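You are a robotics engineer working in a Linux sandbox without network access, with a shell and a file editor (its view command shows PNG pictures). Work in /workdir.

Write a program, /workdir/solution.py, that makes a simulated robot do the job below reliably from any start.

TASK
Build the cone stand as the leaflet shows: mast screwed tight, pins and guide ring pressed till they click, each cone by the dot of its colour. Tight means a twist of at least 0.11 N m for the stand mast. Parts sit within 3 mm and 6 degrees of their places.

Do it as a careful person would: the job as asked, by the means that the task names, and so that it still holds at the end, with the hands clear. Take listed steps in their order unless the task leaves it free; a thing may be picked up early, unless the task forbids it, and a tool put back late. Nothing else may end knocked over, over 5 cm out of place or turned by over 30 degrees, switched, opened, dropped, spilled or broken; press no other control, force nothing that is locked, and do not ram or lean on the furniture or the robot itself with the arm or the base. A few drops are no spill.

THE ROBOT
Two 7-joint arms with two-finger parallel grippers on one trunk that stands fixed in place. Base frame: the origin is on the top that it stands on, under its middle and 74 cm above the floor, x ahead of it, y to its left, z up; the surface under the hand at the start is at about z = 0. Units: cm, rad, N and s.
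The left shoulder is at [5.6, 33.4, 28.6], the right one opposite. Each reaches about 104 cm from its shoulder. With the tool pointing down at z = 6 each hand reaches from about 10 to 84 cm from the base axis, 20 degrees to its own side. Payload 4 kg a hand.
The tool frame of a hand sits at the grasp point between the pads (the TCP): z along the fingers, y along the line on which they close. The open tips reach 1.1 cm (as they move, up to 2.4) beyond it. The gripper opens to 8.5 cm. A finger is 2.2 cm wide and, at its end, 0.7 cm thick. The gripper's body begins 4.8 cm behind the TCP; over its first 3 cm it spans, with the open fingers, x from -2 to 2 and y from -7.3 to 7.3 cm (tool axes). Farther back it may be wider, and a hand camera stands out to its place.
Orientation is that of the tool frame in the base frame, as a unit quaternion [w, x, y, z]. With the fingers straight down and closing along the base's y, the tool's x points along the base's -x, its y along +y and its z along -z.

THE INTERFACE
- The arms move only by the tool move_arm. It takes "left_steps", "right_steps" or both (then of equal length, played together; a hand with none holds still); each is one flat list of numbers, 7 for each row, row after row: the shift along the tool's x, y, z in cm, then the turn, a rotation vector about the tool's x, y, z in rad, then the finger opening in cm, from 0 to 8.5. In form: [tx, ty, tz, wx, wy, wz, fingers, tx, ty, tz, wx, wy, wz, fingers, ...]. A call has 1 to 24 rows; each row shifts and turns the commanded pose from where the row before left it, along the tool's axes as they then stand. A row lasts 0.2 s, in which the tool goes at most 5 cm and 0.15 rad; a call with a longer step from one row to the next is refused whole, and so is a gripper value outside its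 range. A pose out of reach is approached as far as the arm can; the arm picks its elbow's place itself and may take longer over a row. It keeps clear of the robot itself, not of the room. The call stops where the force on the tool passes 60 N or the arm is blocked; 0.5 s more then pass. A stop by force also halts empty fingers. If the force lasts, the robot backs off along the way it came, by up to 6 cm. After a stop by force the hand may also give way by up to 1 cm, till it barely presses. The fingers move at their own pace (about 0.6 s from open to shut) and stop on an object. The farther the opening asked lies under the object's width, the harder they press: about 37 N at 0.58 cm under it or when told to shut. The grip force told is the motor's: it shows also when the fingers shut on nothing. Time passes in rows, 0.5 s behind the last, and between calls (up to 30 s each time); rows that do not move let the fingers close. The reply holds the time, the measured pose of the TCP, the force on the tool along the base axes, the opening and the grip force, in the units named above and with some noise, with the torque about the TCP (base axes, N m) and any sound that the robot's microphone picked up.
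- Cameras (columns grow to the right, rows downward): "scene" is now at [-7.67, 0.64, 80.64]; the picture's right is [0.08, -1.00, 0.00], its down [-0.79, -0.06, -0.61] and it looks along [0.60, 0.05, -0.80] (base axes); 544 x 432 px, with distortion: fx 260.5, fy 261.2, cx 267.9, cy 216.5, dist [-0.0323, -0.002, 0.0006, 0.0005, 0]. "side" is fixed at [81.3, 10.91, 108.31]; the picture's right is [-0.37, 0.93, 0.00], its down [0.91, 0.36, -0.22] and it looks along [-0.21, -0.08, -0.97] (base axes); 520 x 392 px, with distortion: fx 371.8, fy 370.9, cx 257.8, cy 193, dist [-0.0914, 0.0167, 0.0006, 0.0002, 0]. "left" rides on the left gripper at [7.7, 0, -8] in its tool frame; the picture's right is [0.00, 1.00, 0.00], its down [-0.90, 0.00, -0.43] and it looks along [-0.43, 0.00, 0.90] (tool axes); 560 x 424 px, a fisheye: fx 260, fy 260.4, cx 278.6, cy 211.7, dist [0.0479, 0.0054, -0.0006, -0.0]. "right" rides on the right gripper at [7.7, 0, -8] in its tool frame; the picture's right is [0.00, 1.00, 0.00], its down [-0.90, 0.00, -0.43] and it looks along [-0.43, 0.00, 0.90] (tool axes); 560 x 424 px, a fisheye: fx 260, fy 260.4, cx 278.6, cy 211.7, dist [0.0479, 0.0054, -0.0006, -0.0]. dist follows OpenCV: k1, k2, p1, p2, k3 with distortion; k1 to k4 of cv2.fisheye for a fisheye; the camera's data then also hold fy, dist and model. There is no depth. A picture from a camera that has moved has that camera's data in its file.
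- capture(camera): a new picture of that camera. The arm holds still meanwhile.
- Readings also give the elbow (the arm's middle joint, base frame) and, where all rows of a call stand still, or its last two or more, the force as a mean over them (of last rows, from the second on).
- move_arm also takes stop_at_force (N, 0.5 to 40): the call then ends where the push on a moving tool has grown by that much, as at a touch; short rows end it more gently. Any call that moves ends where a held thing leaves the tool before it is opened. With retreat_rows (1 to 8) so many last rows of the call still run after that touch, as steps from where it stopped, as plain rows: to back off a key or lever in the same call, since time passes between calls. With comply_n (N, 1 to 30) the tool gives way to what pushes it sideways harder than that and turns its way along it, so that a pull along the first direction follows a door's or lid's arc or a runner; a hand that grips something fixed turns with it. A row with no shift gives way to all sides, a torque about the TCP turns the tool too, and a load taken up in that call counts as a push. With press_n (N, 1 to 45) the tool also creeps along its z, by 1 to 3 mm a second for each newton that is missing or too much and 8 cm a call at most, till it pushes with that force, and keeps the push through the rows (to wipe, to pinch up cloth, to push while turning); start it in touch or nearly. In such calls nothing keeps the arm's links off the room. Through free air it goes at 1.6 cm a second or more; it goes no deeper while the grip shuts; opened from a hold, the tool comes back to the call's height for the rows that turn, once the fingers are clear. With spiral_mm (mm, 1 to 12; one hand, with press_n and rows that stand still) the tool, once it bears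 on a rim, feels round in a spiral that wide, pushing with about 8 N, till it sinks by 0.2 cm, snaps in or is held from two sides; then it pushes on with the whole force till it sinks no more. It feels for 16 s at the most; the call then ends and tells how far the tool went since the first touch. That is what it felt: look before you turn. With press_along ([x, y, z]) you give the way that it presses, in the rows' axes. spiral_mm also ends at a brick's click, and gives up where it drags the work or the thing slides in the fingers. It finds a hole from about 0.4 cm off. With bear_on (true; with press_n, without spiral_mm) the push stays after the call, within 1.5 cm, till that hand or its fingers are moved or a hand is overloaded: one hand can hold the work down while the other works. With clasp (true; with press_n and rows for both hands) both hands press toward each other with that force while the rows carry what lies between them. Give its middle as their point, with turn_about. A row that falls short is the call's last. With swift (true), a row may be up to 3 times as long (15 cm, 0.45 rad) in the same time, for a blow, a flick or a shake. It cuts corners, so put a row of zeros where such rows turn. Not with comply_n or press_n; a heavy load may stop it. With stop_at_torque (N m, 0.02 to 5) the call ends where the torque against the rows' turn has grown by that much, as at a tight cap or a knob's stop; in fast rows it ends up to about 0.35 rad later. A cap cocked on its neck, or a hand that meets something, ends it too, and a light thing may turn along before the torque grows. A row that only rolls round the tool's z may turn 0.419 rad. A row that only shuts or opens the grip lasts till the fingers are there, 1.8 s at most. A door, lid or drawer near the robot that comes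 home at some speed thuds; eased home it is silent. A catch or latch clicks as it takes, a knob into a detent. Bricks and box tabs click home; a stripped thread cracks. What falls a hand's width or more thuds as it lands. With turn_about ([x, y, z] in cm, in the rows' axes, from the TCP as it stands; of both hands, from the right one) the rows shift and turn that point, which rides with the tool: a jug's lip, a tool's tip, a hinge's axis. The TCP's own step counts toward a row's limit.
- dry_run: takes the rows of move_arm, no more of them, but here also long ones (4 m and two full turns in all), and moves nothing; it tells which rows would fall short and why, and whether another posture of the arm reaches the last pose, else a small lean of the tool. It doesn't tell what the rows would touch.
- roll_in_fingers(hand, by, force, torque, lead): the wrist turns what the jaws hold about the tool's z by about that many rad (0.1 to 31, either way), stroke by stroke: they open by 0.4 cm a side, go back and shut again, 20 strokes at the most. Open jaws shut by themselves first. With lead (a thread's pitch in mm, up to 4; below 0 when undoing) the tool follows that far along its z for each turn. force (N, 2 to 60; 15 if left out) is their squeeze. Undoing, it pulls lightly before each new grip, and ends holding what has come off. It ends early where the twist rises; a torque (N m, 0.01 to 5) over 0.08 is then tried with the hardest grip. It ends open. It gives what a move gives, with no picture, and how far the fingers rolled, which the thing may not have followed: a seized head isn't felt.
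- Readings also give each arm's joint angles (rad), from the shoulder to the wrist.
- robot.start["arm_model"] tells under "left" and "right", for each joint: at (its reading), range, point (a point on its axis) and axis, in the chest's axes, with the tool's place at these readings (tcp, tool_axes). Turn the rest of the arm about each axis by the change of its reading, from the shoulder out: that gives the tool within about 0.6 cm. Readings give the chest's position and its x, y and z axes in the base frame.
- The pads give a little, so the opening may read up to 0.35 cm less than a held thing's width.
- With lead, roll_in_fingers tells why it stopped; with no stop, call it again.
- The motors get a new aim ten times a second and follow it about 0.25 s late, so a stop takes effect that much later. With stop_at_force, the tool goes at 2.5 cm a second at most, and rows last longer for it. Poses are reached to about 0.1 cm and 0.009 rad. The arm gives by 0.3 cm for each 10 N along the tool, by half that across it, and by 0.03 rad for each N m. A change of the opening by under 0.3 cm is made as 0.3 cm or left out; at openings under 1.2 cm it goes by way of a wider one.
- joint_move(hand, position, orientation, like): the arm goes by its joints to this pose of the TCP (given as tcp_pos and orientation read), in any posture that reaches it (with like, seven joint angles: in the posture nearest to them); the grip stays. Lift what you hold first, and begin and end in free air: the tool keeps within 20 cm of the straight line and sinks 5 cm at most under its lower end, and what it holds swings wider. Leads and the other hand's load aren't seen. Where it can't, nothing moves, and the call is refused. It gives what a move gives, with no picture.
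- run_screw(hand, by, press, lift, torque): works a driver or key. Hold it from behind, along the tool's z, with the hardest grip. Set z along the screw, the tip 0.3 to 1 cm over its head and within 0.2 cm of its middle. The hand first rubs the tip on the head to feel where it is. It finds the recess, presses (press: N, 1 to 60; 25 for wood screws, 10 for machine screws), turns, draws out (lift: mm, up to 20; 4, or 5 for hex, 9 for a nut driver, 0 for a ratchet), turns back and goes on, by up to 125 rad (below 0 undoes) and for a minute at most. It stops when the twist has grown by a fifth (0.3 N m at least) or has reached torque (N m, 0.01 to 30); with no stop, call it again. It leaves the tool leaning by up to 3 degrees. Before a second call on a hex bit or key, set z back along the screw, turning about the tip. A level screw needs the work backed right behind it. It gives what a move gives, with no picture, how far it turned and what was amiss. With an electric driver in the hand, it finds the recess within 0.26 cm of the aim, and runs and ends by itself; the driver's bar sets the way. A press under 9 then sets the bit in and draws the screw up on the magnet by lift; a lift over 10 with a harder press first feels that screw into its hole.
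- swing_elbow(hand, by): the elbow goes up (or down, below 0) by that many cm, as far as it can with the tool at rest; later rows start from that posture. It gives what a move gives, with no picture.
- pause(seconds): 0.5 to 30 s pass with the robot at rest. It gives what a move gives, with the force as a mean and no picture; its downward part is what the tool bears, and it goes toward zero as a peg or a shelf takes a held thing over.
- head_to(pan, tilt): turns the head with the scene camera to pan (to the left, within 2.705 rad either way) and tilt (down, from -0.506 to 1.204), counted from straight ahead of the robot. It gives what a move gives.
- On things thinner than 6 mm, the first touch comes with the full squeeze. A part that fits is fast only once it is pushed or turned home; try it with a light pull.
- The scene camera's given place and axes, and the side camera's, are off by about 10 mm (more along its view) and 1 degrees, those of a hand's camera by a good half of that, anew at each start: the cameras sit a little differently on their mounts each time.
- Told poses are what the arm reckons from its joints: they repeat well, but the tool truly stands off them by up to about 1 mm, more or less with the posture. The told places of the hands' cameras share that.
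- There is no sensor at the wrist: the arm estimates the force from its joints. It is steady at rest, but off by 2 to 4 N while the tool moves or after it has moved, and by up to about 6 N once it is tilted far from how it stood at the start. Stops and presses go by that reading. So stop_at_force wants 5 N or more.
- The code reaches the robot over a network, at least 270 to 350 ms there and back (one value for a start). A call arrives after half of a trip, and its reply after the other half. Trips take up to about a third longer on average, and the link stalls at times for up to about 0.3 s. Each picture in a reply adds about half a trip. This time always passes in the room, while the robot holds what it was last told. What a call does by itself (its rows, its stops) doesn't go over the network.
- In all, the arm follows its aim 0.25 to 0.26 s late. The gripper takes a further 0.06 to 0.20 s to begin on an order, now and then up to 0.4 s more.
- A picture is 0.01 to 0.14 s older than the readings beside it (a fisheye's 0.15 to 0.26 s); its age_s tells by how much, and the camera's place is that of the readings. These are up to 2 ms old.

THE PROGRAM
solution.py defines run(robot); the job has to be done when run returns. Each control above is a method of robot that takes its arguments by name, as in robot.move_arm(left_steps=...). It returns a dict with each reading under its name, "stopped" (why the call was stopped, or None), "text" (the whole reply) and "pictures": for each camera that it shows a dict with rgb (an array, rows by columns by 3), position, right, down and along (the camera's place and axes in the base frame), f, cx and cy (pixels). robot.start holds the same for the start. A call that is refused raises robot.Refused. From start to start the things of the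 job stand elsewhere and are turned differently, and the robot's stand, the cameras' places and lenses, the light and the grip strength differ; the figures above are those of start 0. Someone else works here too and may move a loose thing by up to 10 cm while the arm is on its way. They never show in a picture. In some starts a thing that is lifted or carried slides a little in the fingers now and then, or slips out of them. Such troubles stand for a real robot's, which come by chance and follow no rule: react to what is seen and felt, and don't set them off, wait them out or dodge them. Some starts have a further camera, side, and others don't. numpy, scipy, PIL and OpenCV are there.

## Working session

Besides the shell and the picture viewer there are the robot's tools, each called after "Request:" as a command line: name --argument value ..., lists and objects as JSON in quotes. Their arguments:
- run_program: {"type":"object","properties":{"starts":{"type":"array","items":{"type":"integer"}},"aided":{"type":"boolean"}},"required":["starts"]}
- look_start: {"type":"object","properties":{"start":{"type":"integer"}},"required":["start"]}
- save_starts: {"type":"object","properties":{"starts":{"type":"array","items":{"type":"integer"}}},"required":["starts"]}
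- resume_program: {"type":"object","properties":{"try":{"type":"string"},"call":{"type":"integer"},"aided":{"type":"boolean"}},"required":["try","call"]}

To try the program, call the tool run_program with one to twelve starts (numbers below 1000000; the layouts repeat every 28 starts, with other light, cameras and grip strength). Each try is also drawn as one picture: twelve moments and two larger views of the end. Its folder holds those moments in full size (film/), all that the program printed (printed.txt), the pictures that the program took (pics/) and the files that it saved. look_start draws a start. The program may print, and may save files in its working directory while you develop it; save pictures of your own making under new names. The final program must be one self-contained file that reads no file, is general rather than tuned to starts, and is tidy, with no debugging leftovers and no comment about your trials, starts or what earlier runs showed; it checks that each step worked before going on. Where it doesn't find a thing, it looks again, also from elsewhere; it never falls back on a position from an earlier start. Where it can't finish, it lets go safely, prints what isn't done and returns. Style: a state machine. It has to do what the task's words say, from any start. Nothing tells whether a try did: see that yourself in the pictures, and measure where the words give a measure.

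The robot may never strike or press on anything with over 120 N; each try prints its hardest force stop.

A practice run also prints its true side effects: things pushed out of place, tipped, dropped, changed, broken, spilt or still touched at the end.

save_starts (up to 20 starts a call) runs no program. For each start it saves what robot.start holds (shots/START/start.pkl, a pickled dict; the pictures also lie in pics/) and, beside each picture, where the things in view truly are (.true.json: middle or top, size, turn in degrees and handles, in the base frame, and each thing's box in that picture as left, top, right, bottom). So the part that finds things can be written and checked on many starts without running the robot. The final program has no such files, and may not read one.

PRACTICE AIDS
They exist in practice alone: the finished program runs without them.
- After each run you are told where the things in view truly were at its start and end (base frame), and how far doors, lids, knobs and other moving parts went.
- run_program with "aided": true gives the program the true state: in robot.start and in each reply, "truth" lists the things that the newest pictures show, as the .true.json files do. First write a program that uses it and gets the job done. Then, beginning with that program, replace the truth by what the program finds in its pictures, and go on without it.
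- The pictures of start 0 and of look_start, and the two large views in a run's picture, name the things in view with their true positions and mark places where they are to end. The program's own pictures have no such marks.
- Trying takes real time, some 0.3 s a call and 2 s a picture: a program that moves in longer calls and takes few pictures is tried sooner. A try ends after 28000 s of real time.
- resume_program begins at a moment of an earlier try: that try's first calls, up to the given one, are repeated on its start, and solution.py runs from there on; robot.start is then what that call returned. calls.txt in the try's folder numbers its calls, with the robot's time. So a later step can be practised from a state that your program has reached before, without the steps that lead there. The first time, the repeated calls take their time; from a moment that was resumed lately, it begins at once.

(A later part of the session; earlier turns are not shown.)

```bash
cd /workdir; ls; wc -l src/*.py dev_tail.py; cat build.sh; cat dev_tail.py
```

```text
build.sh
corr0_left.npy
corr0_right.npy
dev.py
dev_tail.py
explib.sh
lib0.py
m_scene.png
mock.py
mont.py
mounts0.pkl
pics
prof.out
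prof.py
runs
shots
sol.py
solution.py
src
start0
t1.py
t10.py
t11.py
t2.py
t3.py
t4.py
t5.py
t6.py
t7.py
t8.py
t9.py
truthlist.py
tu.py
v.png
v2.png
v3.png
vis0.py
  280 src/a_geometry.py
  343 src/b_vision.py
  154 src/c_search.py
  240 src/d_planning.py
  150 src/e_hand.py
  529 src/f_job.py
   52 dev_tail.py
 1748 total
cd /workdir; cat src/[a-z]_*.py > sol.py; cat sol.py dev_tail.py > dev.py


# ======== development only
import pickle, time, traceback
class Recorder:
    def __init__(s, robot):
        s.r = robot; s.start = robot.start; s.Refused = robot.Refused; s.log = [('start', {}, robot.start)]; s.t = 0
    def __getattr__(s, name):
        def f(**kw):
            try:
                r = getattr(s.r, name)(**kw)
            except s.Refused as e:
                s.log.append((name, kw, 'REFUSED ' + str(e))); print('REFUSED', name, e); raise
            s.log.append((name, kw, r)); s.t = r.get('time_s', s.t)
            if r.get('stopped') or r.get('heard'): print(f'      [{len(s.log)-1}] {name}', {k: v for k, v in kw.items() if 'steps' not in k and 'along' not in k}, str(r.get('stopped'))[:75], r.get('heard'))
            if name == 'dry_run' and 'fall short' in r['text']: print('      dry', r['text'][:200])
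            return r
        return f
def P3(v): return np.round(v, 2).tolist()
def deg(R): return np.round(np.degrees(Rotation.from_matrix(R).as_rotvec()), 1).tolist()
def instrument(rec):
    def wrap_state(name):
        f = getattr(Job, name)
        def g(self):
            t = time.process_time()
            try: return f(self)
            finally:
                h = self.hand; b = self.bench; info = ''
                if name == 'choose' and self.plan: p = self.plan; info = f'{p.part.kind.name} at {P3(p.part.centre)} {p.hand.name} cost {p.cost:.1f} lean {np.degrees(np.pi-p.grasp.tilt):.0f} -> {P3(self.slot.pose(b.base).p)}'
                if name in ('overlook', 'calibrate') and b.base: info = f'base {P3(b.base.p)} {np.degrees(b.base.yaw):.1f} leaflet {P3(b.leaflet.p)} {np.degrees(b.leaflet.yaw):.0f}'
                if name == 'survey': info = ' | '.join(f'{p.kind.name[:4]} {np.round(p.centre,1).tolist()}' + ('' if p.upright else 'L') for p in b.loose())
                if name == 'approach': info = f'{P3(self.plan.part.centre)}'
                if name in ('grasp', 'hand_over', 'align') and h.load: info = f'op {h.opening} in hand {P3(h.load.pose.p)} axis {np.round(h.load.pose.axis,3).tolist()} base {P3(b.base.p)} {np.degrees(b.base.yaw):.1f}'
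                if name in ('insert', 'click') and h.load: info = f'height {self.height():.2f} off {P3(self.slot.pose(b.base).local(h.carried.pose.p))} F {h.reading("contact_force")}'
                print(f'{rec.t:6.0f}s [{len(rec.log)-1}] cpu {time.process_time()-t:4.1f} {name} {info}')
        g.__name__ = name
        setattr(Job, name, g)
    for n in 'overlook calibrate survey choose approach grasp hand_over carry steady align insert click screw release verify recover give_up finish set_down inspect relocate'.split():
        if hasattr(Job, n): wrap_state(n)
    fp = fit_part
    def fit_logged(views, kind, pose, *a, **k):
        part, share = fp(views, kind, pose, *a, **k)
        caller = traceback.extract_stack()[-2].name
        if caller != 'fit_resting' or len(views) == 1: print(f'      fit {caller} {kind.name} share {share:.2f} moved {P3(part.pose.at(kind.grip_height)-pose.at(kind.grip_height))} {deg(part.pose.R@pose.R.T)}')
        return part, share
    globals()['fit_part'] = fit_logged
def run(robot):
    rec = Recorder(robot); instrument(rec)
    try: Job(rec).run()
    except Exception: traceback.print_exc(file=__import__('sys').stdout)
    finally:
        if not getattr(robot, 'offline', False): pickle.dump(rec.log, open('log.pkl', 'wb'))
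```

```bash
cd /workdir; cat src/a_geometry.py
```

```text
"""Builds the cone stand in the leaflet's order: mast, pins, holders, cones, guide ring.

Lengths are in cm, angles in rad, forces in N. Every part is a solid of revolution whose
own frame has its origin in the middle of its lower end and z along its axis.
"""
import itertools

import cv2
import numpy as np
from scipy.ndimage import gaussian_filter1d
from scipy.optimize import least_squares
from scipy.spatial import ConvexHull
from scipy.spatial.distance import cdist
from scipy.spatial.transform import Rotation

# ---------------------------------------------------------------------------- geometry

X, Y, Z = np.eye(3)
DOWN = np.diag([-1.0, 1.0, -1.0])


def vec(*values):
    return np.array(values, float)


def norm(v):
    return np.linalg.norm(v, axis=-1)


def unit(v):
    return v / (norm(v)[..., None] + 1e-12)


def wrap(angle, period=2 * np.pi):
    return (angle + period / 2) % period - period / 2


def turn(rotvec):
    return Rotation.from_rotvec(rotvec).as_matrix()


def heading(angle):
    """Level unit vectors at these angles."""
    angle = np.asarray(angle, float)
    return np.stack([np.cos(angle), np.sin(angle), 0 * angle], -1)


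def bearing(v):
    return np.arctan2(v[..., 1], v[..., 0])


def swing(a, b):
    """Rotation vector of the shortest turn from direction a to direction b."""
    axis = np.cross(a, b)
    return unit(axis) * np.arctan2(norm(axis), np.sum(a * b, -1))[..., None]


def ramp(x, zero, one):
    return np.clip((x - zero) / (one - zero), 0, 1)


def angles(count):
    return np.arange(count) * 2 * np.pi / count


class Pose:
    def __init__(self, p=(0, 0, 0), R=np.eye(3)):
        self.p, self.R = np.array(p, float), R

    def __matmul__(self, other):
        return Pose(self.apply(other.p), self.R @ other.R)

    def inverse(self):
        return Pose(-self.R.T @ self.p, self.R.T)

    def apply(self, points):
        return points @ self.R.T + self.p

    def local(self, points):
        return (points - self.p) @ self.R

    def shifted(self, shift):
        return Pose(self.p + shift, self.R)

    def turned(self, rotvec, about):
        R = turn(rotvec)
        return Pose(about + R @ (self.p - about), R @ self.R)

    def at(self, height):
        """The point on the z axis at this height."""
        return self.p + height * self.axis

    @property
    def axis(self):
        return self.R[:, 2]

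    @property
    def tilt(self):
        return np.arccos(np.clip(self.R[2, 2], -1, 1))

    @property
    def yaw(self):
        return bearing(self.R[:, 0])


# ---------------------------------------------------------------------------- the kit

class Solid:
    """One evenly coloured piece of a part, given by its (height, radius) profile."""

    def __init__(self, look, *profile):
        self.look = look
        self.h, self.r = np.array(profile, float).T
        self.middle = (self.h[0] + self.h[-1]) / 2
        heights = np.linspace(self.h[0], self.h[-1], 9)[1:-1]
        ring = self.radius(heights)[:, None, None] * heading(angles(5))
        self.inside = (0.65 * ring + heights[:, None, None] * Z).reshape(-1, 3)
        self.around = (ring + 0.9 * unit(ring) + heights[:, None, None] * Z).reshape(-1, 3)

    def radius(self, h):
        return np.interp(h, self.h, self.r, left=-1.0, right=-1.0)

    def crossed(self, eye, points, beyond=False, skin=0.02):
        """Whether the sight lines to these points (and on beyond them) pass through it."""
        ray = unit(points - eye)
        flat = np.maximum(ray[:, 0] ** 2 + ray[:, 1] ** 2, 1e-9)
        nearest = -(ray[:, :2] @ eye[:2]) / flat
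        miss = eye[:2] @ eye[:2] - flat * nearest ** 2
        half = np.sqrt(np.maximum(self.r.max() ** 2 - miss, 0) / flat)
        rise = np.where(abs(ray[:, 2]) < 1e-6, 1e-6, ray[:, 2])
        ends = np.sort((self.h[[0, -1]] + [skin, -skin] - eye[2]) / rise[:, None], 1)
        first = np.maximum(np.maximum(nearest - half, ends[:, 0]), 0)
        last = np.minimum(nearest + half, ends[:, 1])
        if not beyond:
            last = np.minimum(last, norm(points - eye) - 0.1)
        steps = first[:, None] + (last - first)[:, None] * np.linspace(0, 1, 40)
        q = eye + steps[..., None] * ray[:, None]
        return (last > first) & (norm(q[..., :2]) < self.radius(q[..., 2]) - skin).any(1)

    def outline(self, eye, spacing):
        """Points of the silhouette seen from eye, with its tangents and outward directions."""
        rows = []
        for h, r in zip(self.h, self.r):
            out = heading(angles(int(np.clip(2 * np.pi * r / spacing, 12, 64))))
            rows.append((r * out + h * Z, np.cross(Z, out), out))
        for h0, h1, r0, r1 in zip(self.h, self.h[1:], self.r, self.r[1:]):
            slope = (r1 - r0) / (h1 - h0)
            cosine = (r0 + slope * (eye[2] - h0)) / (norm(eye[:2]) + 1e-9)
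            if h1 - h0 > 0.25 and abs(cosine) < 1:
                h = np.linspace(h0, h1, int(np.clip((h1 - h0) / spacing, 1, 30)) + 2)[1:-1, None]
                for side in (-1, 1):
                    out = heading(bearing(eye) + side * np.arccos(cosine)) + 0 * h
                    rows.append(((r0 + slope * (h - h0)) * out + h * Z, Z + slope * out, out))
        points, tangents, outward = (np.vstack(column) for column in zip(*rows))
        keep = ~self.crossed(eye, points, beyond=True, skin=0.015)
        return points[keep], tangents[keep], outward[keep]


class Kind:
    """A sort of part: its pieces (the first is the one searched for) and how it is held."""

    def __init__(self, name, solids, grip_height, opening, lying):
        self.name, self.solids = name, solids
        self.grip_height = grip_height      # where the middle of the pads goes
        self.grip_width = self.width(grip_height)
        self.opening = opening              # of the fingers on their way to it
        self.lying = lying                  # on its side: height of the origin, rise of the axis
        self.length = max(solid.h[-1] for solid in solids)
        self.rims = vec(*[(0, side * self.radius(h), h) for h in np.linspace(0.02, 0.98, 12) * self.length
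                          for side in (-1, 1)])
        self.balls = np.array([ball for h in np.arange(0.28, self.length, 0.7) for ball in self.balls_at(h)])

    def radius(self, h):
        return np.max([solid.radius(h) for solid in self.solids], 0)

    def width(self, height):
        """What the fingers close to with the middle of the pads at this height."""
        return 2 * self.radius(height + np.linspace(-1.5, 1.5, 7)).max()

    def balls_at(self, h):
        """Balls (x, y, z, radius) that fill the part at this height."""
        radius = max(self.radius(h), self.radius(h + 0.4))
        size = min(radius, max(0.7, min(h, self.length - h) + 0.4))
        if size > radius - 0.45:
            return [(0, 0, min(h, self.length + 0.3 - radius), radius)]
        return [(*((radius - size) * out + h * Z), size) for out in heading(angles(8))]


def cone_kind(colour):
    thread = Solid(colour, (0.3, 2.33), (8.45, 1.74), (9.0, 1.05))
    core = Solid("core", (9.0, 1.0), (10.0, 0.95))
    foot = Solid("core", (0.0, 2.42), (0.3, 2.42))
    return Kind(colour + " cone", [thread, core, foot], 8.3, 6.2, (2.42, -0.07))


COLOURS = ("red", "yellow", "green", "blue")
MAST = Kind("mast", [Solid("purple", (16.9, 1.1), (19.9, 1.1)),
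                     Solid("steel", (0.0, 0.8), (16.9, 0.8)),
                     Solid("core", (19.9, 0.4), (21.2, 0.4))], 18.2, 4.6, (0.8, 0.018))
PIN = Kind("pin", [Solid("purple", (0.0, 0.22), (0.12, 0.33), (1.2, 0.33), (1.201, 0.8), (1.5, 0.8),
                         (1.501, 0.4), (8.5, 0.4), (8.8, 0.22))], 7.2, 2.6, (0.87, -0.056))
HOLDER = Kind("holder", [Solid("dark", (0.3, 1.32), (4.05, 0.95), (4.2, 0.82)),
                         Solid("steel", (0.0, 2.2), (0.3, 2.2))], 3.7, 4.4, (2.1, -0.32))
RING = Kind("guide ring", [Solid("purple", (0.0, 1.08), (2.5, 1.08), (2.7, 0.92))], 2.55, 4.4, None)
CONES = {colour: cone_kind(colour) for colour in COLOURS}
KIT = {MAST: 1, PIN: 4, HOLDER: 4, **{cone: 1 for cone in CONES.values()}, RING: 1}

RING_RADIUS, WIRE_RADIUS = 7.05, 0.2
HOOP, SPOKES = heading(angles(48)), np.repeat(heading(angles(4)), 8, 0)
WIRES = WIRE_RADIUS * Z + np.vstack([RING_RADIUS * HOOP, SPOKES * np.tile(np.linspace(2, 6.3, 8), 4)[:, None]])
RING.rims = WIRES[1::2]
RING.balls = np.vstack([RING.balls, np.c_[RING.rims, np.full(len(RING.rims), 0.4)]])

BASE_HALF, BASE_TOP = 9.0, 1.8
CORNERS = vec([1, 1, 0], [-1, 1, 0], [-1, -1, 0], [1, -1, 0])
HOLES, HOLE_RADIUS = 5.0 * CORNERS + BASE_TOP * Z, 0.38
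DOTS, DOT_RADIUS = 7.9 * CORNERS + BASE_TOP * Z, 0.74
STUD = Solid("steel", (BASE_TOP, 1.2), (2.3, 1.2), (2.301, 0.4), (3.4, 0.4))
TRAY_FLOOR, PIN_IN_RACK, CRADLE_AXIS = 0.45, 0.8, 2.1

# The leaflet's stand is a wedge; its sheet leans back from the front edge.
LEAFLET = vec(*[(x, y, z) for x in (-21, 21) for y, z in ((-9.65, 0), (5.2, 26.5), (9.65, 0))])


class Part:
    def __init__(self, kind, pose):
        self.kind, self.pose = kind, pose
        self.slot = None                    # set once it is built in

    @property
    def centre(self):
        return self.pose.at(self.kind.length / 2)

    @property
    def balls(self):
        return np.c_[self.pose.apply(self.kind.balls[:, :3]), self.kind.balls[:, 3]]

    @property
    def upright(self):
        return self.pose.tilt < 0.5


# ---------------------------------------------------------------------------- the gripper

CAMERA_MOUNT = Pose((7.687, 0.0, -7.995), np.array([[0.0, -0.9026, -0.4305],
                                                    [1.0, 0.0, 0.0],
                                                    [0.0, -0.4305, 0.9026]]))
PAD_LENGTH = 3.75


def tip_reach(opening):
    """How far the fingertips stand beyond the TCP."""
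    return 1.05 + 5.5 * (np.sqrt(1 - ((opening / 2 - 0.49) / 5.7) ** 2) - 0.751)


def gripper_hulls(opening):
    """Convex pieces of the gripper that its own camera sees, as corners in the tool frame."""
    y, tip = opening / 2, tip_reach(opening)
    sections = [(1.2, [(y - 0.05, tip + 0.1), (y + 0.8, tip + 0.1), (y + 1.55, tip - 0.6),
                       (y + 1.55, tip - 4.2), (y - 0.05, tip - 4.2)]),
                (1.45, [(y + 0.6, tip - 3.5), (y + 3.0, tip - 3.7), (7.2, -6.0), (6.4, -8.8),
                        (y + 1.0, tip - 5.0)]),
                (2.05, [(y + 0.05, tip - 4.0), (y + 1.6, tip - 4.0), (2.2, -7.5), (0.5, -7.0)]),
                (2.05, [(0.0, -4.6), (2.2, -4.5), (4.4, -8.0), (0.0, -8.0)])]
    return [vec(*[(x, side * a, b) for a, b in section for x in (-half, half)])
            for half, section in sections for side in (-1, 1)]


def gripper_balls(opening):
    """Balls (x, y, z, radius) that fill the gripper, its camera and the wrist, in the tool frame."""
    y, tip, outer = opening / 2, tip_reach(opening), 4.9 + 0.1 * opening
    side = [(x, y + 0.42, tip - 0.48, 0.48) for x in (-0.68, 0, 0.68)]
    side += [(x, y + 0.72, tip - back, 0.78) for x in (-0.4, 0.4) for back in (1.4, 2.4, 3.4)]
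    side += [(0, y + 1.7, tip - 4.9, 1.6), (0, (y + 1.7 + outer) / 2, tip / 2 - 5.5, 1.7),
             (0, outer, -6.2, 1.7), (0, 4.2, -8.2, 2.0), (0, 2.0, -7.6, 2.3),
             (6.5, 3.0, -15.3, 1.9), (4.0, 3.2, -15.3, 1.8)]
    middle = [(0, 0, -6.9, 2.2), (-3.9, 0, -9, 2.0), (-3.9, 0, -11, 2.0), (8.3, 0, -9.7, 2.1),
              (5.5, 0, -11, 1.8), (6.5, 0, -15.3, 1.9), (0, 0, -27, 5.3), (0, 0, -31, 6.0)]
    middle += [(0, 0, -back, 3.95) for back in (11.5, 14, 17, 20, 23)]
    return np.vstack([side, np.array(side) * [1, -1, 1, 1], middle])
```

```bash
cd /workdir; cat src/b_vision.py
```

```text
# ---------------------------------------------------------------------------- pictures

class View:
    """A picture with its camera. A hand camera's view also knows the tool's pose."""

    def __init__(self, picture, hand=None, tool=None, opening=None):
        self.rgb = picture["rgb"].astype(np.float32)
        self.focal = vec(picture["f"], picture.get("fy", picture["f"]))
        self.centre = vec(picture["cx"], picture["cy"])
        self.dist = np.r_[picture.get("dist", []), np.zeros(5)]
        self.fisheye = picture.get("model") == "fisheye"
        self.camera = told_camera(picture)
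        self.hand, self.tool, self.opening = hand, tool, opening
        self.looks = {}
        self.usable = np.ones(self.rgb.shape[:2], np.uint8)
        if hand is not None:
            self.remount(hand.mount)

    def remount(self, mount):
        """Places the camera by this pose on the tool and masks the gripper out."""
        self.camera = self.tool @ mount
        self.usable[:] = 0
        cv2.circle(self.usable, tuple(int(c) for c in self.centre), int(1.1 * self.focal[0]), 1, -1)
        for corners in gripper_hulls(self.opening):
            hull = cv2.convexHull(self.project(self.tool.apply(corners)).astype(np.int32))
            cv2.fillConvexPoly(self.usable, hull, 0)
        self.usable = cv2.erode(self.usable, np.ones((3, 3), np.uint8))

    def project(self, points, camera=None):
        q = (camera or self.camera).local(points)
        k, r = self.dist, norm(q[..., :2]) + 1e-12
        if self.fisheye:
            t = np.arctan2(r, q[..., 2])
            s = t * t
            m = q[..., :2] * (t * (1 + s * (k[0] + s * (k[1] + s * (k[2] + s * k[3])))) / r)[..., None]
        else:
            depth = np.maximum(q[..., 2], r / 1.8)
            x, y = q[..., 0] / depth, q[..., 1] / depth
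            s = x * x + y * y
            gain = 1 + s * (k[0] + s * (k[1] + s * k[4]))
            m = np.stack([x * gain + 2 * k[2] * x * y + k[3] * (s + 2 * x * x),
                          y * gain + k[2] * (s + 2 * y * y) + 2 * k[3] * x * y], -1)
        return m * self.focal + self.centre

    def rays(self, pixels):
        m, k = (pixels - self.centre) / self.focal, self.dist
        t = d = norm(m)
        for _ in range(8):
            t = d / (1 + t * t * (k[0] + t * t * k[1]))
        t = t if self.fisheye else np.arctan(t)
        return np.c_[unit(m) * np.sin(t)[:, None], np.cos(t)] @ self.camera.R.T

    def pixel_size(self, point):
        return norm(point - self.camera.p) / self.focal[0]

    @staticmethod
    def read(image, pixels, method=cv2.INTER_LINEAR):
        """The image's values at any array of pixel positions; zero outside it."""
        flat = pixels.reshape(-1, 2).astype(np.float32)
        padded = np.vstack([flat, np.zeros((1024 - len(flat) % 1024, 2), np.float32)])
        values = cv2.remap(image, padded.reshape(-1, 1024, 2), None, method)
        return values.reshape(-1, *image.shape[2:])[:len(flat)].reshape(
            pixels.shape[:-1] + image.shape[2:])

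    def shows(self, pixels):
        return self.read(self.usable, pixels, cv2.INTER_NEAREST) > 0

    def look(self, name):
        """For each pixel, from 0 to 1, how much it looks like this material."""
        if not self.looks:
            self.looks = material_maps(self.rgb)
        return self.looks[name]


def told_camera(picture):
    u, _, v = np.linalg.svd(np.array([picture["right"], picture["down"], picture["along"]]).T)
    return Pose(picture["position"], u @ v)


def material_maps(rgb):
    smooth = cv2.GaussianBlur(rgb, (0, 0), 0.7)
    log = np.log(smooth + 8)
    red, blue = log[..., 0] - log[..., 1], log[..., 2] - log[..., 1]
    value = smooth.max(-1) / np.percentile(smooth.max(-1), 90)
    chroma = np.maximum(np.maximum(red, blue), 0) - np.minimum(np.minimum(red, blue), 0)
    slope = np.sqrt(sum(np.sum(np.gradient(smooth, axis=axis) ** 2, -1) for axis in (0, 1)))
    maps = {
        "edge": cv2.GaussianBlur(slope / (slope + 20), (0, 0), 1.2),
        "purple": ramp(np.minimum(red, blue), 0.07, 0.22) * ramp(blue - 0.45 * red, -0.05, 0.03)
        * ramp(red - blue, -0.22, -0.08),
        "red": ramp(red, 0.2, 0.5) * ramp(0.22 * red - blue, -0.04, 0.04)
        * ramp(0.7 * red + blue, -0.05, 0.1),
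        "yellow": ramp(-blue, 0.3, 0.55) * ramp(-0.4 * blue - red, -0.03, 0.08) * ramp(red, -0.2, -0.05),
        "green": ramp(-np.maximum(red, blue), 0.1, 0.28),
        "blue": ramp(blue, 0.18, 0.33) * ramp(-red, -0.08, 0.05) * ramp(blue + 0.6 * red, -0.05, 0.06),
        "dark": ramp(value, 0.72, 0.45) * ramp(chroma * np.sqrt(np.minimum(value, 0.3) / 0.3), 0.3, 0.18),
        "steel": ramp(chroma, 0.32, 0.18),
        "table": ramp(blue - red, 0.1, 0.2) * ramp(-red, 0.04, 0.1) * ramp(blue, -0.12, -0.04),
        "white": ramp(value, 0.5, 0.75) * ramp(chroma, 0.3, 0.18),
    }
    return {name: image.astype(np.float32) for name, image in maps.items()}


def hidden(eye, points, parts, skip=None):
    """Whether any of these parts stands between the eye and the points."""
    covered = np.zeros(len(points), bool)
    if not len(points):
        return covered
    rays = unit(points - eye)
    for part in parts:
        if norm(np.cross(rays, part.centre - eye)).min() < part.kind.length / 2 + 2.5:
            for solid in part.kind.solids:
                if solid is not skip:
                    covered |= solid.crossed(part.pose.local(eye), part.pose.local(points),
                                             skin=0.02 if skip else -0.08)
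    return covered


def peak(scores, offsets):
    """Place and height of each row's maximum, between the samples."""
    i = np.arange(len(scores))
    k = scores[:, 1:-1].argmax(1) + 1
    a, b, c = scores[i, k - 1], scores[i, k], scores[i, k + 1]
    shift = np.clip((a - c) / np.minimum(2 * (a - 2 * b + c), -1e-9), -1, 1)
    return offsets[k] + shift * (offsets[1] - offsets[0]), b


# ---------------------------------------------------------------------------- finding the base

def find_base(view):
    """The likeliest pose of the base in one picture (up to quarter turns) and its score."""
    cell = 0.25
    xs, ys = np.arange(0, 100, cell), np.arange(-65, 65, cell)
    grid = np.stack(np.broadcast_arrays(xs[:, None], ys, BASE_TOP), -1)
    pixels = view.project(grid)
    shown = view.shows(pixels)
    plate = view.read(view.rgb.min(-1), pixels)
    closed = cv2.morphologyEx(plate, cv2.MORPH_CLOSE, np.ones((9, 9), np.uint8))
    spots = ramp(1 - plate / (closed + 1), 0.08, 0.35) * shown
    spots = cv2.GaussianBlur(cv2.dilate(spots, np.ones((3, 3), np.uint8)), (0, 0), 1.2)
    plain = view.read(view.look("white"), pixels) * shown - spots
    between = np.vstack([r * heading(angles(4)) for r in (3.5, 5.5, 7.5)] + [3.0 * CORNERS])

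    def total(image, offsets):
        return sum(np.roll(image, tuple(-np.rint(o[:2] / cell).astype(int)), (0, 1))
                   for o in offsets) / len(offsets)

    best = (-1.0, None)
    for yaw in np.arange(0, np.pi / 2, 0.045):
        R = turn(yaw * Z)
        score = total(spots, np.vstack([HOLES, DOTS]) @ R.T) * np.maximum(total(plain, between @ R.T), 0)
        i, j = np.unravel_index(score.argmax(), score.shape)
        if score[i, j] > best[0]:
            best = (score[i, j], Pose((xs[i], ys[j], 0), R))
    return best[1], best[0]


def base_marks(view, base, parts, slack):
    """The holes and dots that the view shows: their places on the base, and their pixels."""
    out = heading(angles(32))
    design = np.c_[out[:, :2], np.ones(32)]
    marks, pixels = [], []
    for mark, radius in [(m, HOLE_RADIUS) for m in HOLES] + [(m, DOT_RADIUS) for m in DOTS]:
        centre = base.apply(mark)
        rim = centre + (radius + 0.15) * out
        free = view.shows(view.project(rim)) & ~hidden(view.camera.p, rim, parts)
        if free.mean() < 0.7:
            continue
        tolerance = max(0.03, 0.4 * view.pixel_size(centre))
        for window in (slack, 0.3, 0.22):
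            radii = np.linspace(max(radius - window, 0.02), radius + window, 41)
            values = view.read(view.rgb, view.project(centre + out[:, None] * radii[:, None])).min(-1)
            sigma = 0.6 * view.pixel_size(centre) / (radii[1] - radii[0])
            edge, _ = peak(gaussian_filter1d(values, sigma, order=1, mode="nearest"), radii)
            weight = free.astype(float)
            for _ in range(6):
                circle = np.linalg.lstsq(design * weight[:, None], edge * weight, rcond=None)[0]
                error = edge - design @ circle
                weight = free / np.sqrt(1 + (error / tolerance) ** 4)
            centre = centre + vec(circle[0], circle[1], 0)
        contrast = np.median(values[free, -1] - values[free, 0])
        if (np.mean(free & (abs(error) < 1.5 * tolerance)) > 0.62 and contrast > 12
                and abs(circle[2] - radius) < 0.06 + tolerance):
            marks.append(mark)
            pixels.append(view.project(centre))
    return np.array(marks).reshape(-1, 3), np.array(pixels).reshape(-1, 2)


def level_pose(x):
    return Pose((x[0], x[1], 0), turn(x[2] * Z))


def fit_base(view, base, parts, slack=0.5):
    """Refines the base's pose from one view; returns it and the number of marks that agree."""
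    agree = 0
    for window in (slack, 0.3):
        marks, pixels = base_marks(view, base, parts, window)
        if len(marks) < 2:
            return base, 0
        fit = least_squares(lambda x: (view.project(level_pose(x).apply(marks)) - pixels).ravel(),
                            [*base.p[:2], base.yaw], loss="soft_l1", f_scale=0.3)
        base, agree = level_pose(fit.x), int(np.sum(norm(fit.fun.reshape(-1, 2)) < 1.2))
    return base, agree


def fit_mount(views, sightings, base):
    """Solves for the camera's place on the tool and the base's pose; also gives each view's error."""
    def mount(x):
        return CAMERA_MOUNT @ Pose(x[3:6], turn(x[6:9]))

    def errors(x):
        return [view.project(level_pose(x).apply(marks), view.tool @ mount(x)) - pixels
                for view, (marks, pixels) in zip(views, sightings)]

    def residuals(x):
        return np.r_[np.vstack(errors(x)).ravel(), 0.3 * x[3:6] / 0.4, 0.3 * x[6:9] / 0.015]

    x = least_squares(residuals, np.r_[base.p[:2], base.yaw, np.zeros(6)],
                      loss="soft_l1", f_scale=0.4, x_scale=[1, 1, 0.1, 1, 1, 1, 0.05, 0.05, 0.05]).x
    return mount(x), level_pose(x), [np.median(norm(e)) for e in errors(x)]


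def dot_colours(views, base):
    """The colour of the dot at each corner, as the best one-to-one match over the views."""
    hues = dict(zip(COLOURS, heading(np.radians([0, 55, 125, 220]))))
    tints = np.zeros((4, 3))
    for view in views:
        pixels = view.project(base.apply(DOTS[:, None] + 0.3 * CORNERS))
        colour = view.read(view.rgb, pixels).mean(1) * view.shows(pixels).all(1)[:, None]
        tints += colour @ heading(angles(3))
    return max(itertools.permutations(COLOURS),
               key=lambda order: sum(unit(tint) @ hues[c] for tint, c in zip(tints, order)))


# ---------------------------------------------------------------------------- finding parts

def image_normals(view, points, tangents):
    pixels = view.project(points)
    along = unit(view.project(points + 0.02 * tangents) - pixels)
    return pixels, np.stack([along[:, 1], -along[:, 0]], -1)


def edge_strength(view, pixels, normals, offsets):
    """Relative colour gradient along each normal, and the pixels that it was read at."""
    line = pixels[:, None] + normals[:, None] * offsets[..., None]
    colours = view.read(view.rgb, line)
    slope = norm(gaussian_filter1d(colours, 1.3, axis=1, order=1, mode="nearest"))
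    return slope, line


def solid_edges(view, part, solid, others, window):
    """Silhouette points of a piece with the offset (px) and weight of the nearest fitting edge."""
    eye, pose = view.camera.p, part.pose
    points, tangents, outward = solid.outline(pose.local(eye), 3 * view.pixel_size(pose.at(solid.middle)))
    points, tangents, outward = pose.apply(points), tangents @ pose.R.T, outward @ pose.R.T
    pixels, normals = image_normals(view, points, tangents)
    normals *= np.sign(np.sum((view.project(points + 0.02 * outward) - pixels) * normals, -1))[:, None]
    keep = view.shows(pixels) & view.shows(pixels + 2.5 * normals) & view.shows(pixels - 2.5 * normals)
    keep[keep] = ~(hidden(eye, points[keep], others) | hidden(eye, points[keep], [part], solid))
    points, pixels, normals = points[keep], pixels[keep], normals[keep]
    offsets = np.arange(-window - 3, window + 3.1, 0.5)
    slope, line = edge_strength(view, pixels, normals, offsets)
    match = view.read(view.look(solid.look), line)
    inner, outer = np.roll(match, 4, 1), np.roll(match, -4, 1)
    fitting = inner if solid.look == "steel" else inner * ramp(inner - outer, -0.35, 0.4)
    if solid.look == "dark":
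        grey = view.read(view.rgb, line).max(-1)
        fitting = inner * ramp(np.roll(grey, -4, 1) / (np.roll(grey, 4, 1) + 5), 1.0, 1.3)
    prior = np.exp(-0.5 * (offsets / (0.7 * window)) ** 2) * (abs(offsets) <= window)
    scores = slope / (slope + 25) * fitting * prior * view.shows(line)
    rough, strength = peak(scores, offsets)
    exact, _ = peak(slope * (abs(offsets - rough[:, None]) < 1.3), offsets)
    return points, normals, exact, ramp(strength, 0.04, 0.16)


def wire_edges(view, part, others, window):
    """The same for the middle lines of the guide ring's hoop and spokes."""
    points = part.pose.apply(WIRES)
    pixels, normals = image_normals(view, points, np.vstack([np.cross(Z, HOOP), SPOKES]) @ part.pose.R.T)
    keep = view.shows(pixels + 4 * normals) & view.shows(pixels - 4 * normals)
    keep[keep] = ~hidden(view.camera.p, points[keep], others + [part])
    points, pixels, normals = points[keep], pixels[keep], normals[keep]
    offsets = np.arange(-window - 2, window + 2.1, 0.5)
    half = (WIRE_RADIUS / view.pixel_size(points))[:, None]
    sides = [edge_strength(view, pixels, normals, offsets + side * half)[0] for side in (-1, 1)]
    slope = np.sqrt(sides[0] * sides[1])
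    place, strength = peak(slope / (slope + 25) * np.exp(-0.5 * (offsets / window) ** 2), offsets)
    return points, normals, place, 0.5 * ramp(strength, 0.04, 0.16)


def part_edges(view, part, others, window):
    """Measured edges of a part, piece by piece; the last entry tells true edges from lines."""
    found = [(*solid_edges(view, part, solid, others, window), 1.0)
             for solid in part.kind.solids if solid.look != "core"]
    if part.kind is RING:
        found.append((*wire_edges(view, part, others, window), 0.0))
    return found


def fit_part(views, kind, pose, others, spread, frame=np.eye(3), windows=(7, 4, 2.5, 2)):
    """Moves a part's outline onto the edges in the views.

    spread gives the expected shift along and turn about the axes of frame. Returns the
    part and the share of its visible outline that lies on an edge.
    """
    part, start = Part(kind, pose), pose
    pivot = pose.at(kind.grip_height)
    stiffness = np.diag(0.5 / np.r_[spread, 0.25]) ** 2
    x = np.zeros(7)
    for window in windows:
        rows, offsets, weights = [], [], []
        for view in views:
            for points, normals, offset, weight, swell in part_edges(view, part, others, window):
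                pixels, arm = view.project(points), points - pivot - frame @ x[:3]
                moves = [axis + 0 * arm for axis in frame.T] + [np.cross(axis, arm) for axis in frame.T]
                rates = [np.sum((view.project(points + 1e-3 * m) - pixels) * normals, -1) * 1e3 for m in moves]
                rows.append(np.c_[np.array(rates).T, np.full(len(points), swell)])
                offsets.append(offset - swell * x[6])
                weights.append(weight)
        rows, offsets, weights = np.vstack(rows), np.concatenate(offsets), np.concatenate(weights)
        if len(offsets) < 8:
            return part, 0.0
        step = np.zeros(7)
        for scale in np.geomspace(window, max(0.5, window / 5), 6):
            w = 0.3 * weights / (1 + ((offsets - rows @ step) / scale) ** 2) ** 2
            step = np.linalg.solve(rows.T @ (w[:, None] * rows) + stiffness,
                                   rows.T @ (w * offsets) - stiffness @ x)
        x += step
        part = Part(kind, start.turned(frame @ x[3:6], pivot).shifted(frame @ x[:3]))
    return part, float(np.mean((weights > 0.2) & (abs(offsets - rows @ step) < 1.1)))


def filling(view, part, others):
    """How much of a part's main piece is in sight, and how much of that has its colour."""
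    solid = part.kind.solids[0]
    points = part.pose.apply(solid.inside)
    pixels = view.project(points)
    seen = view.shows(pixels) & ~hidden(view.camera.p, points, others)
    share = seen.mean()
    seen &= ~hidden(view.camera.p, points, [part], solid)
    return share, float(view.read(view.look(solid.look), pixels)[seen].mean()) if seen.any() else 0.0
```

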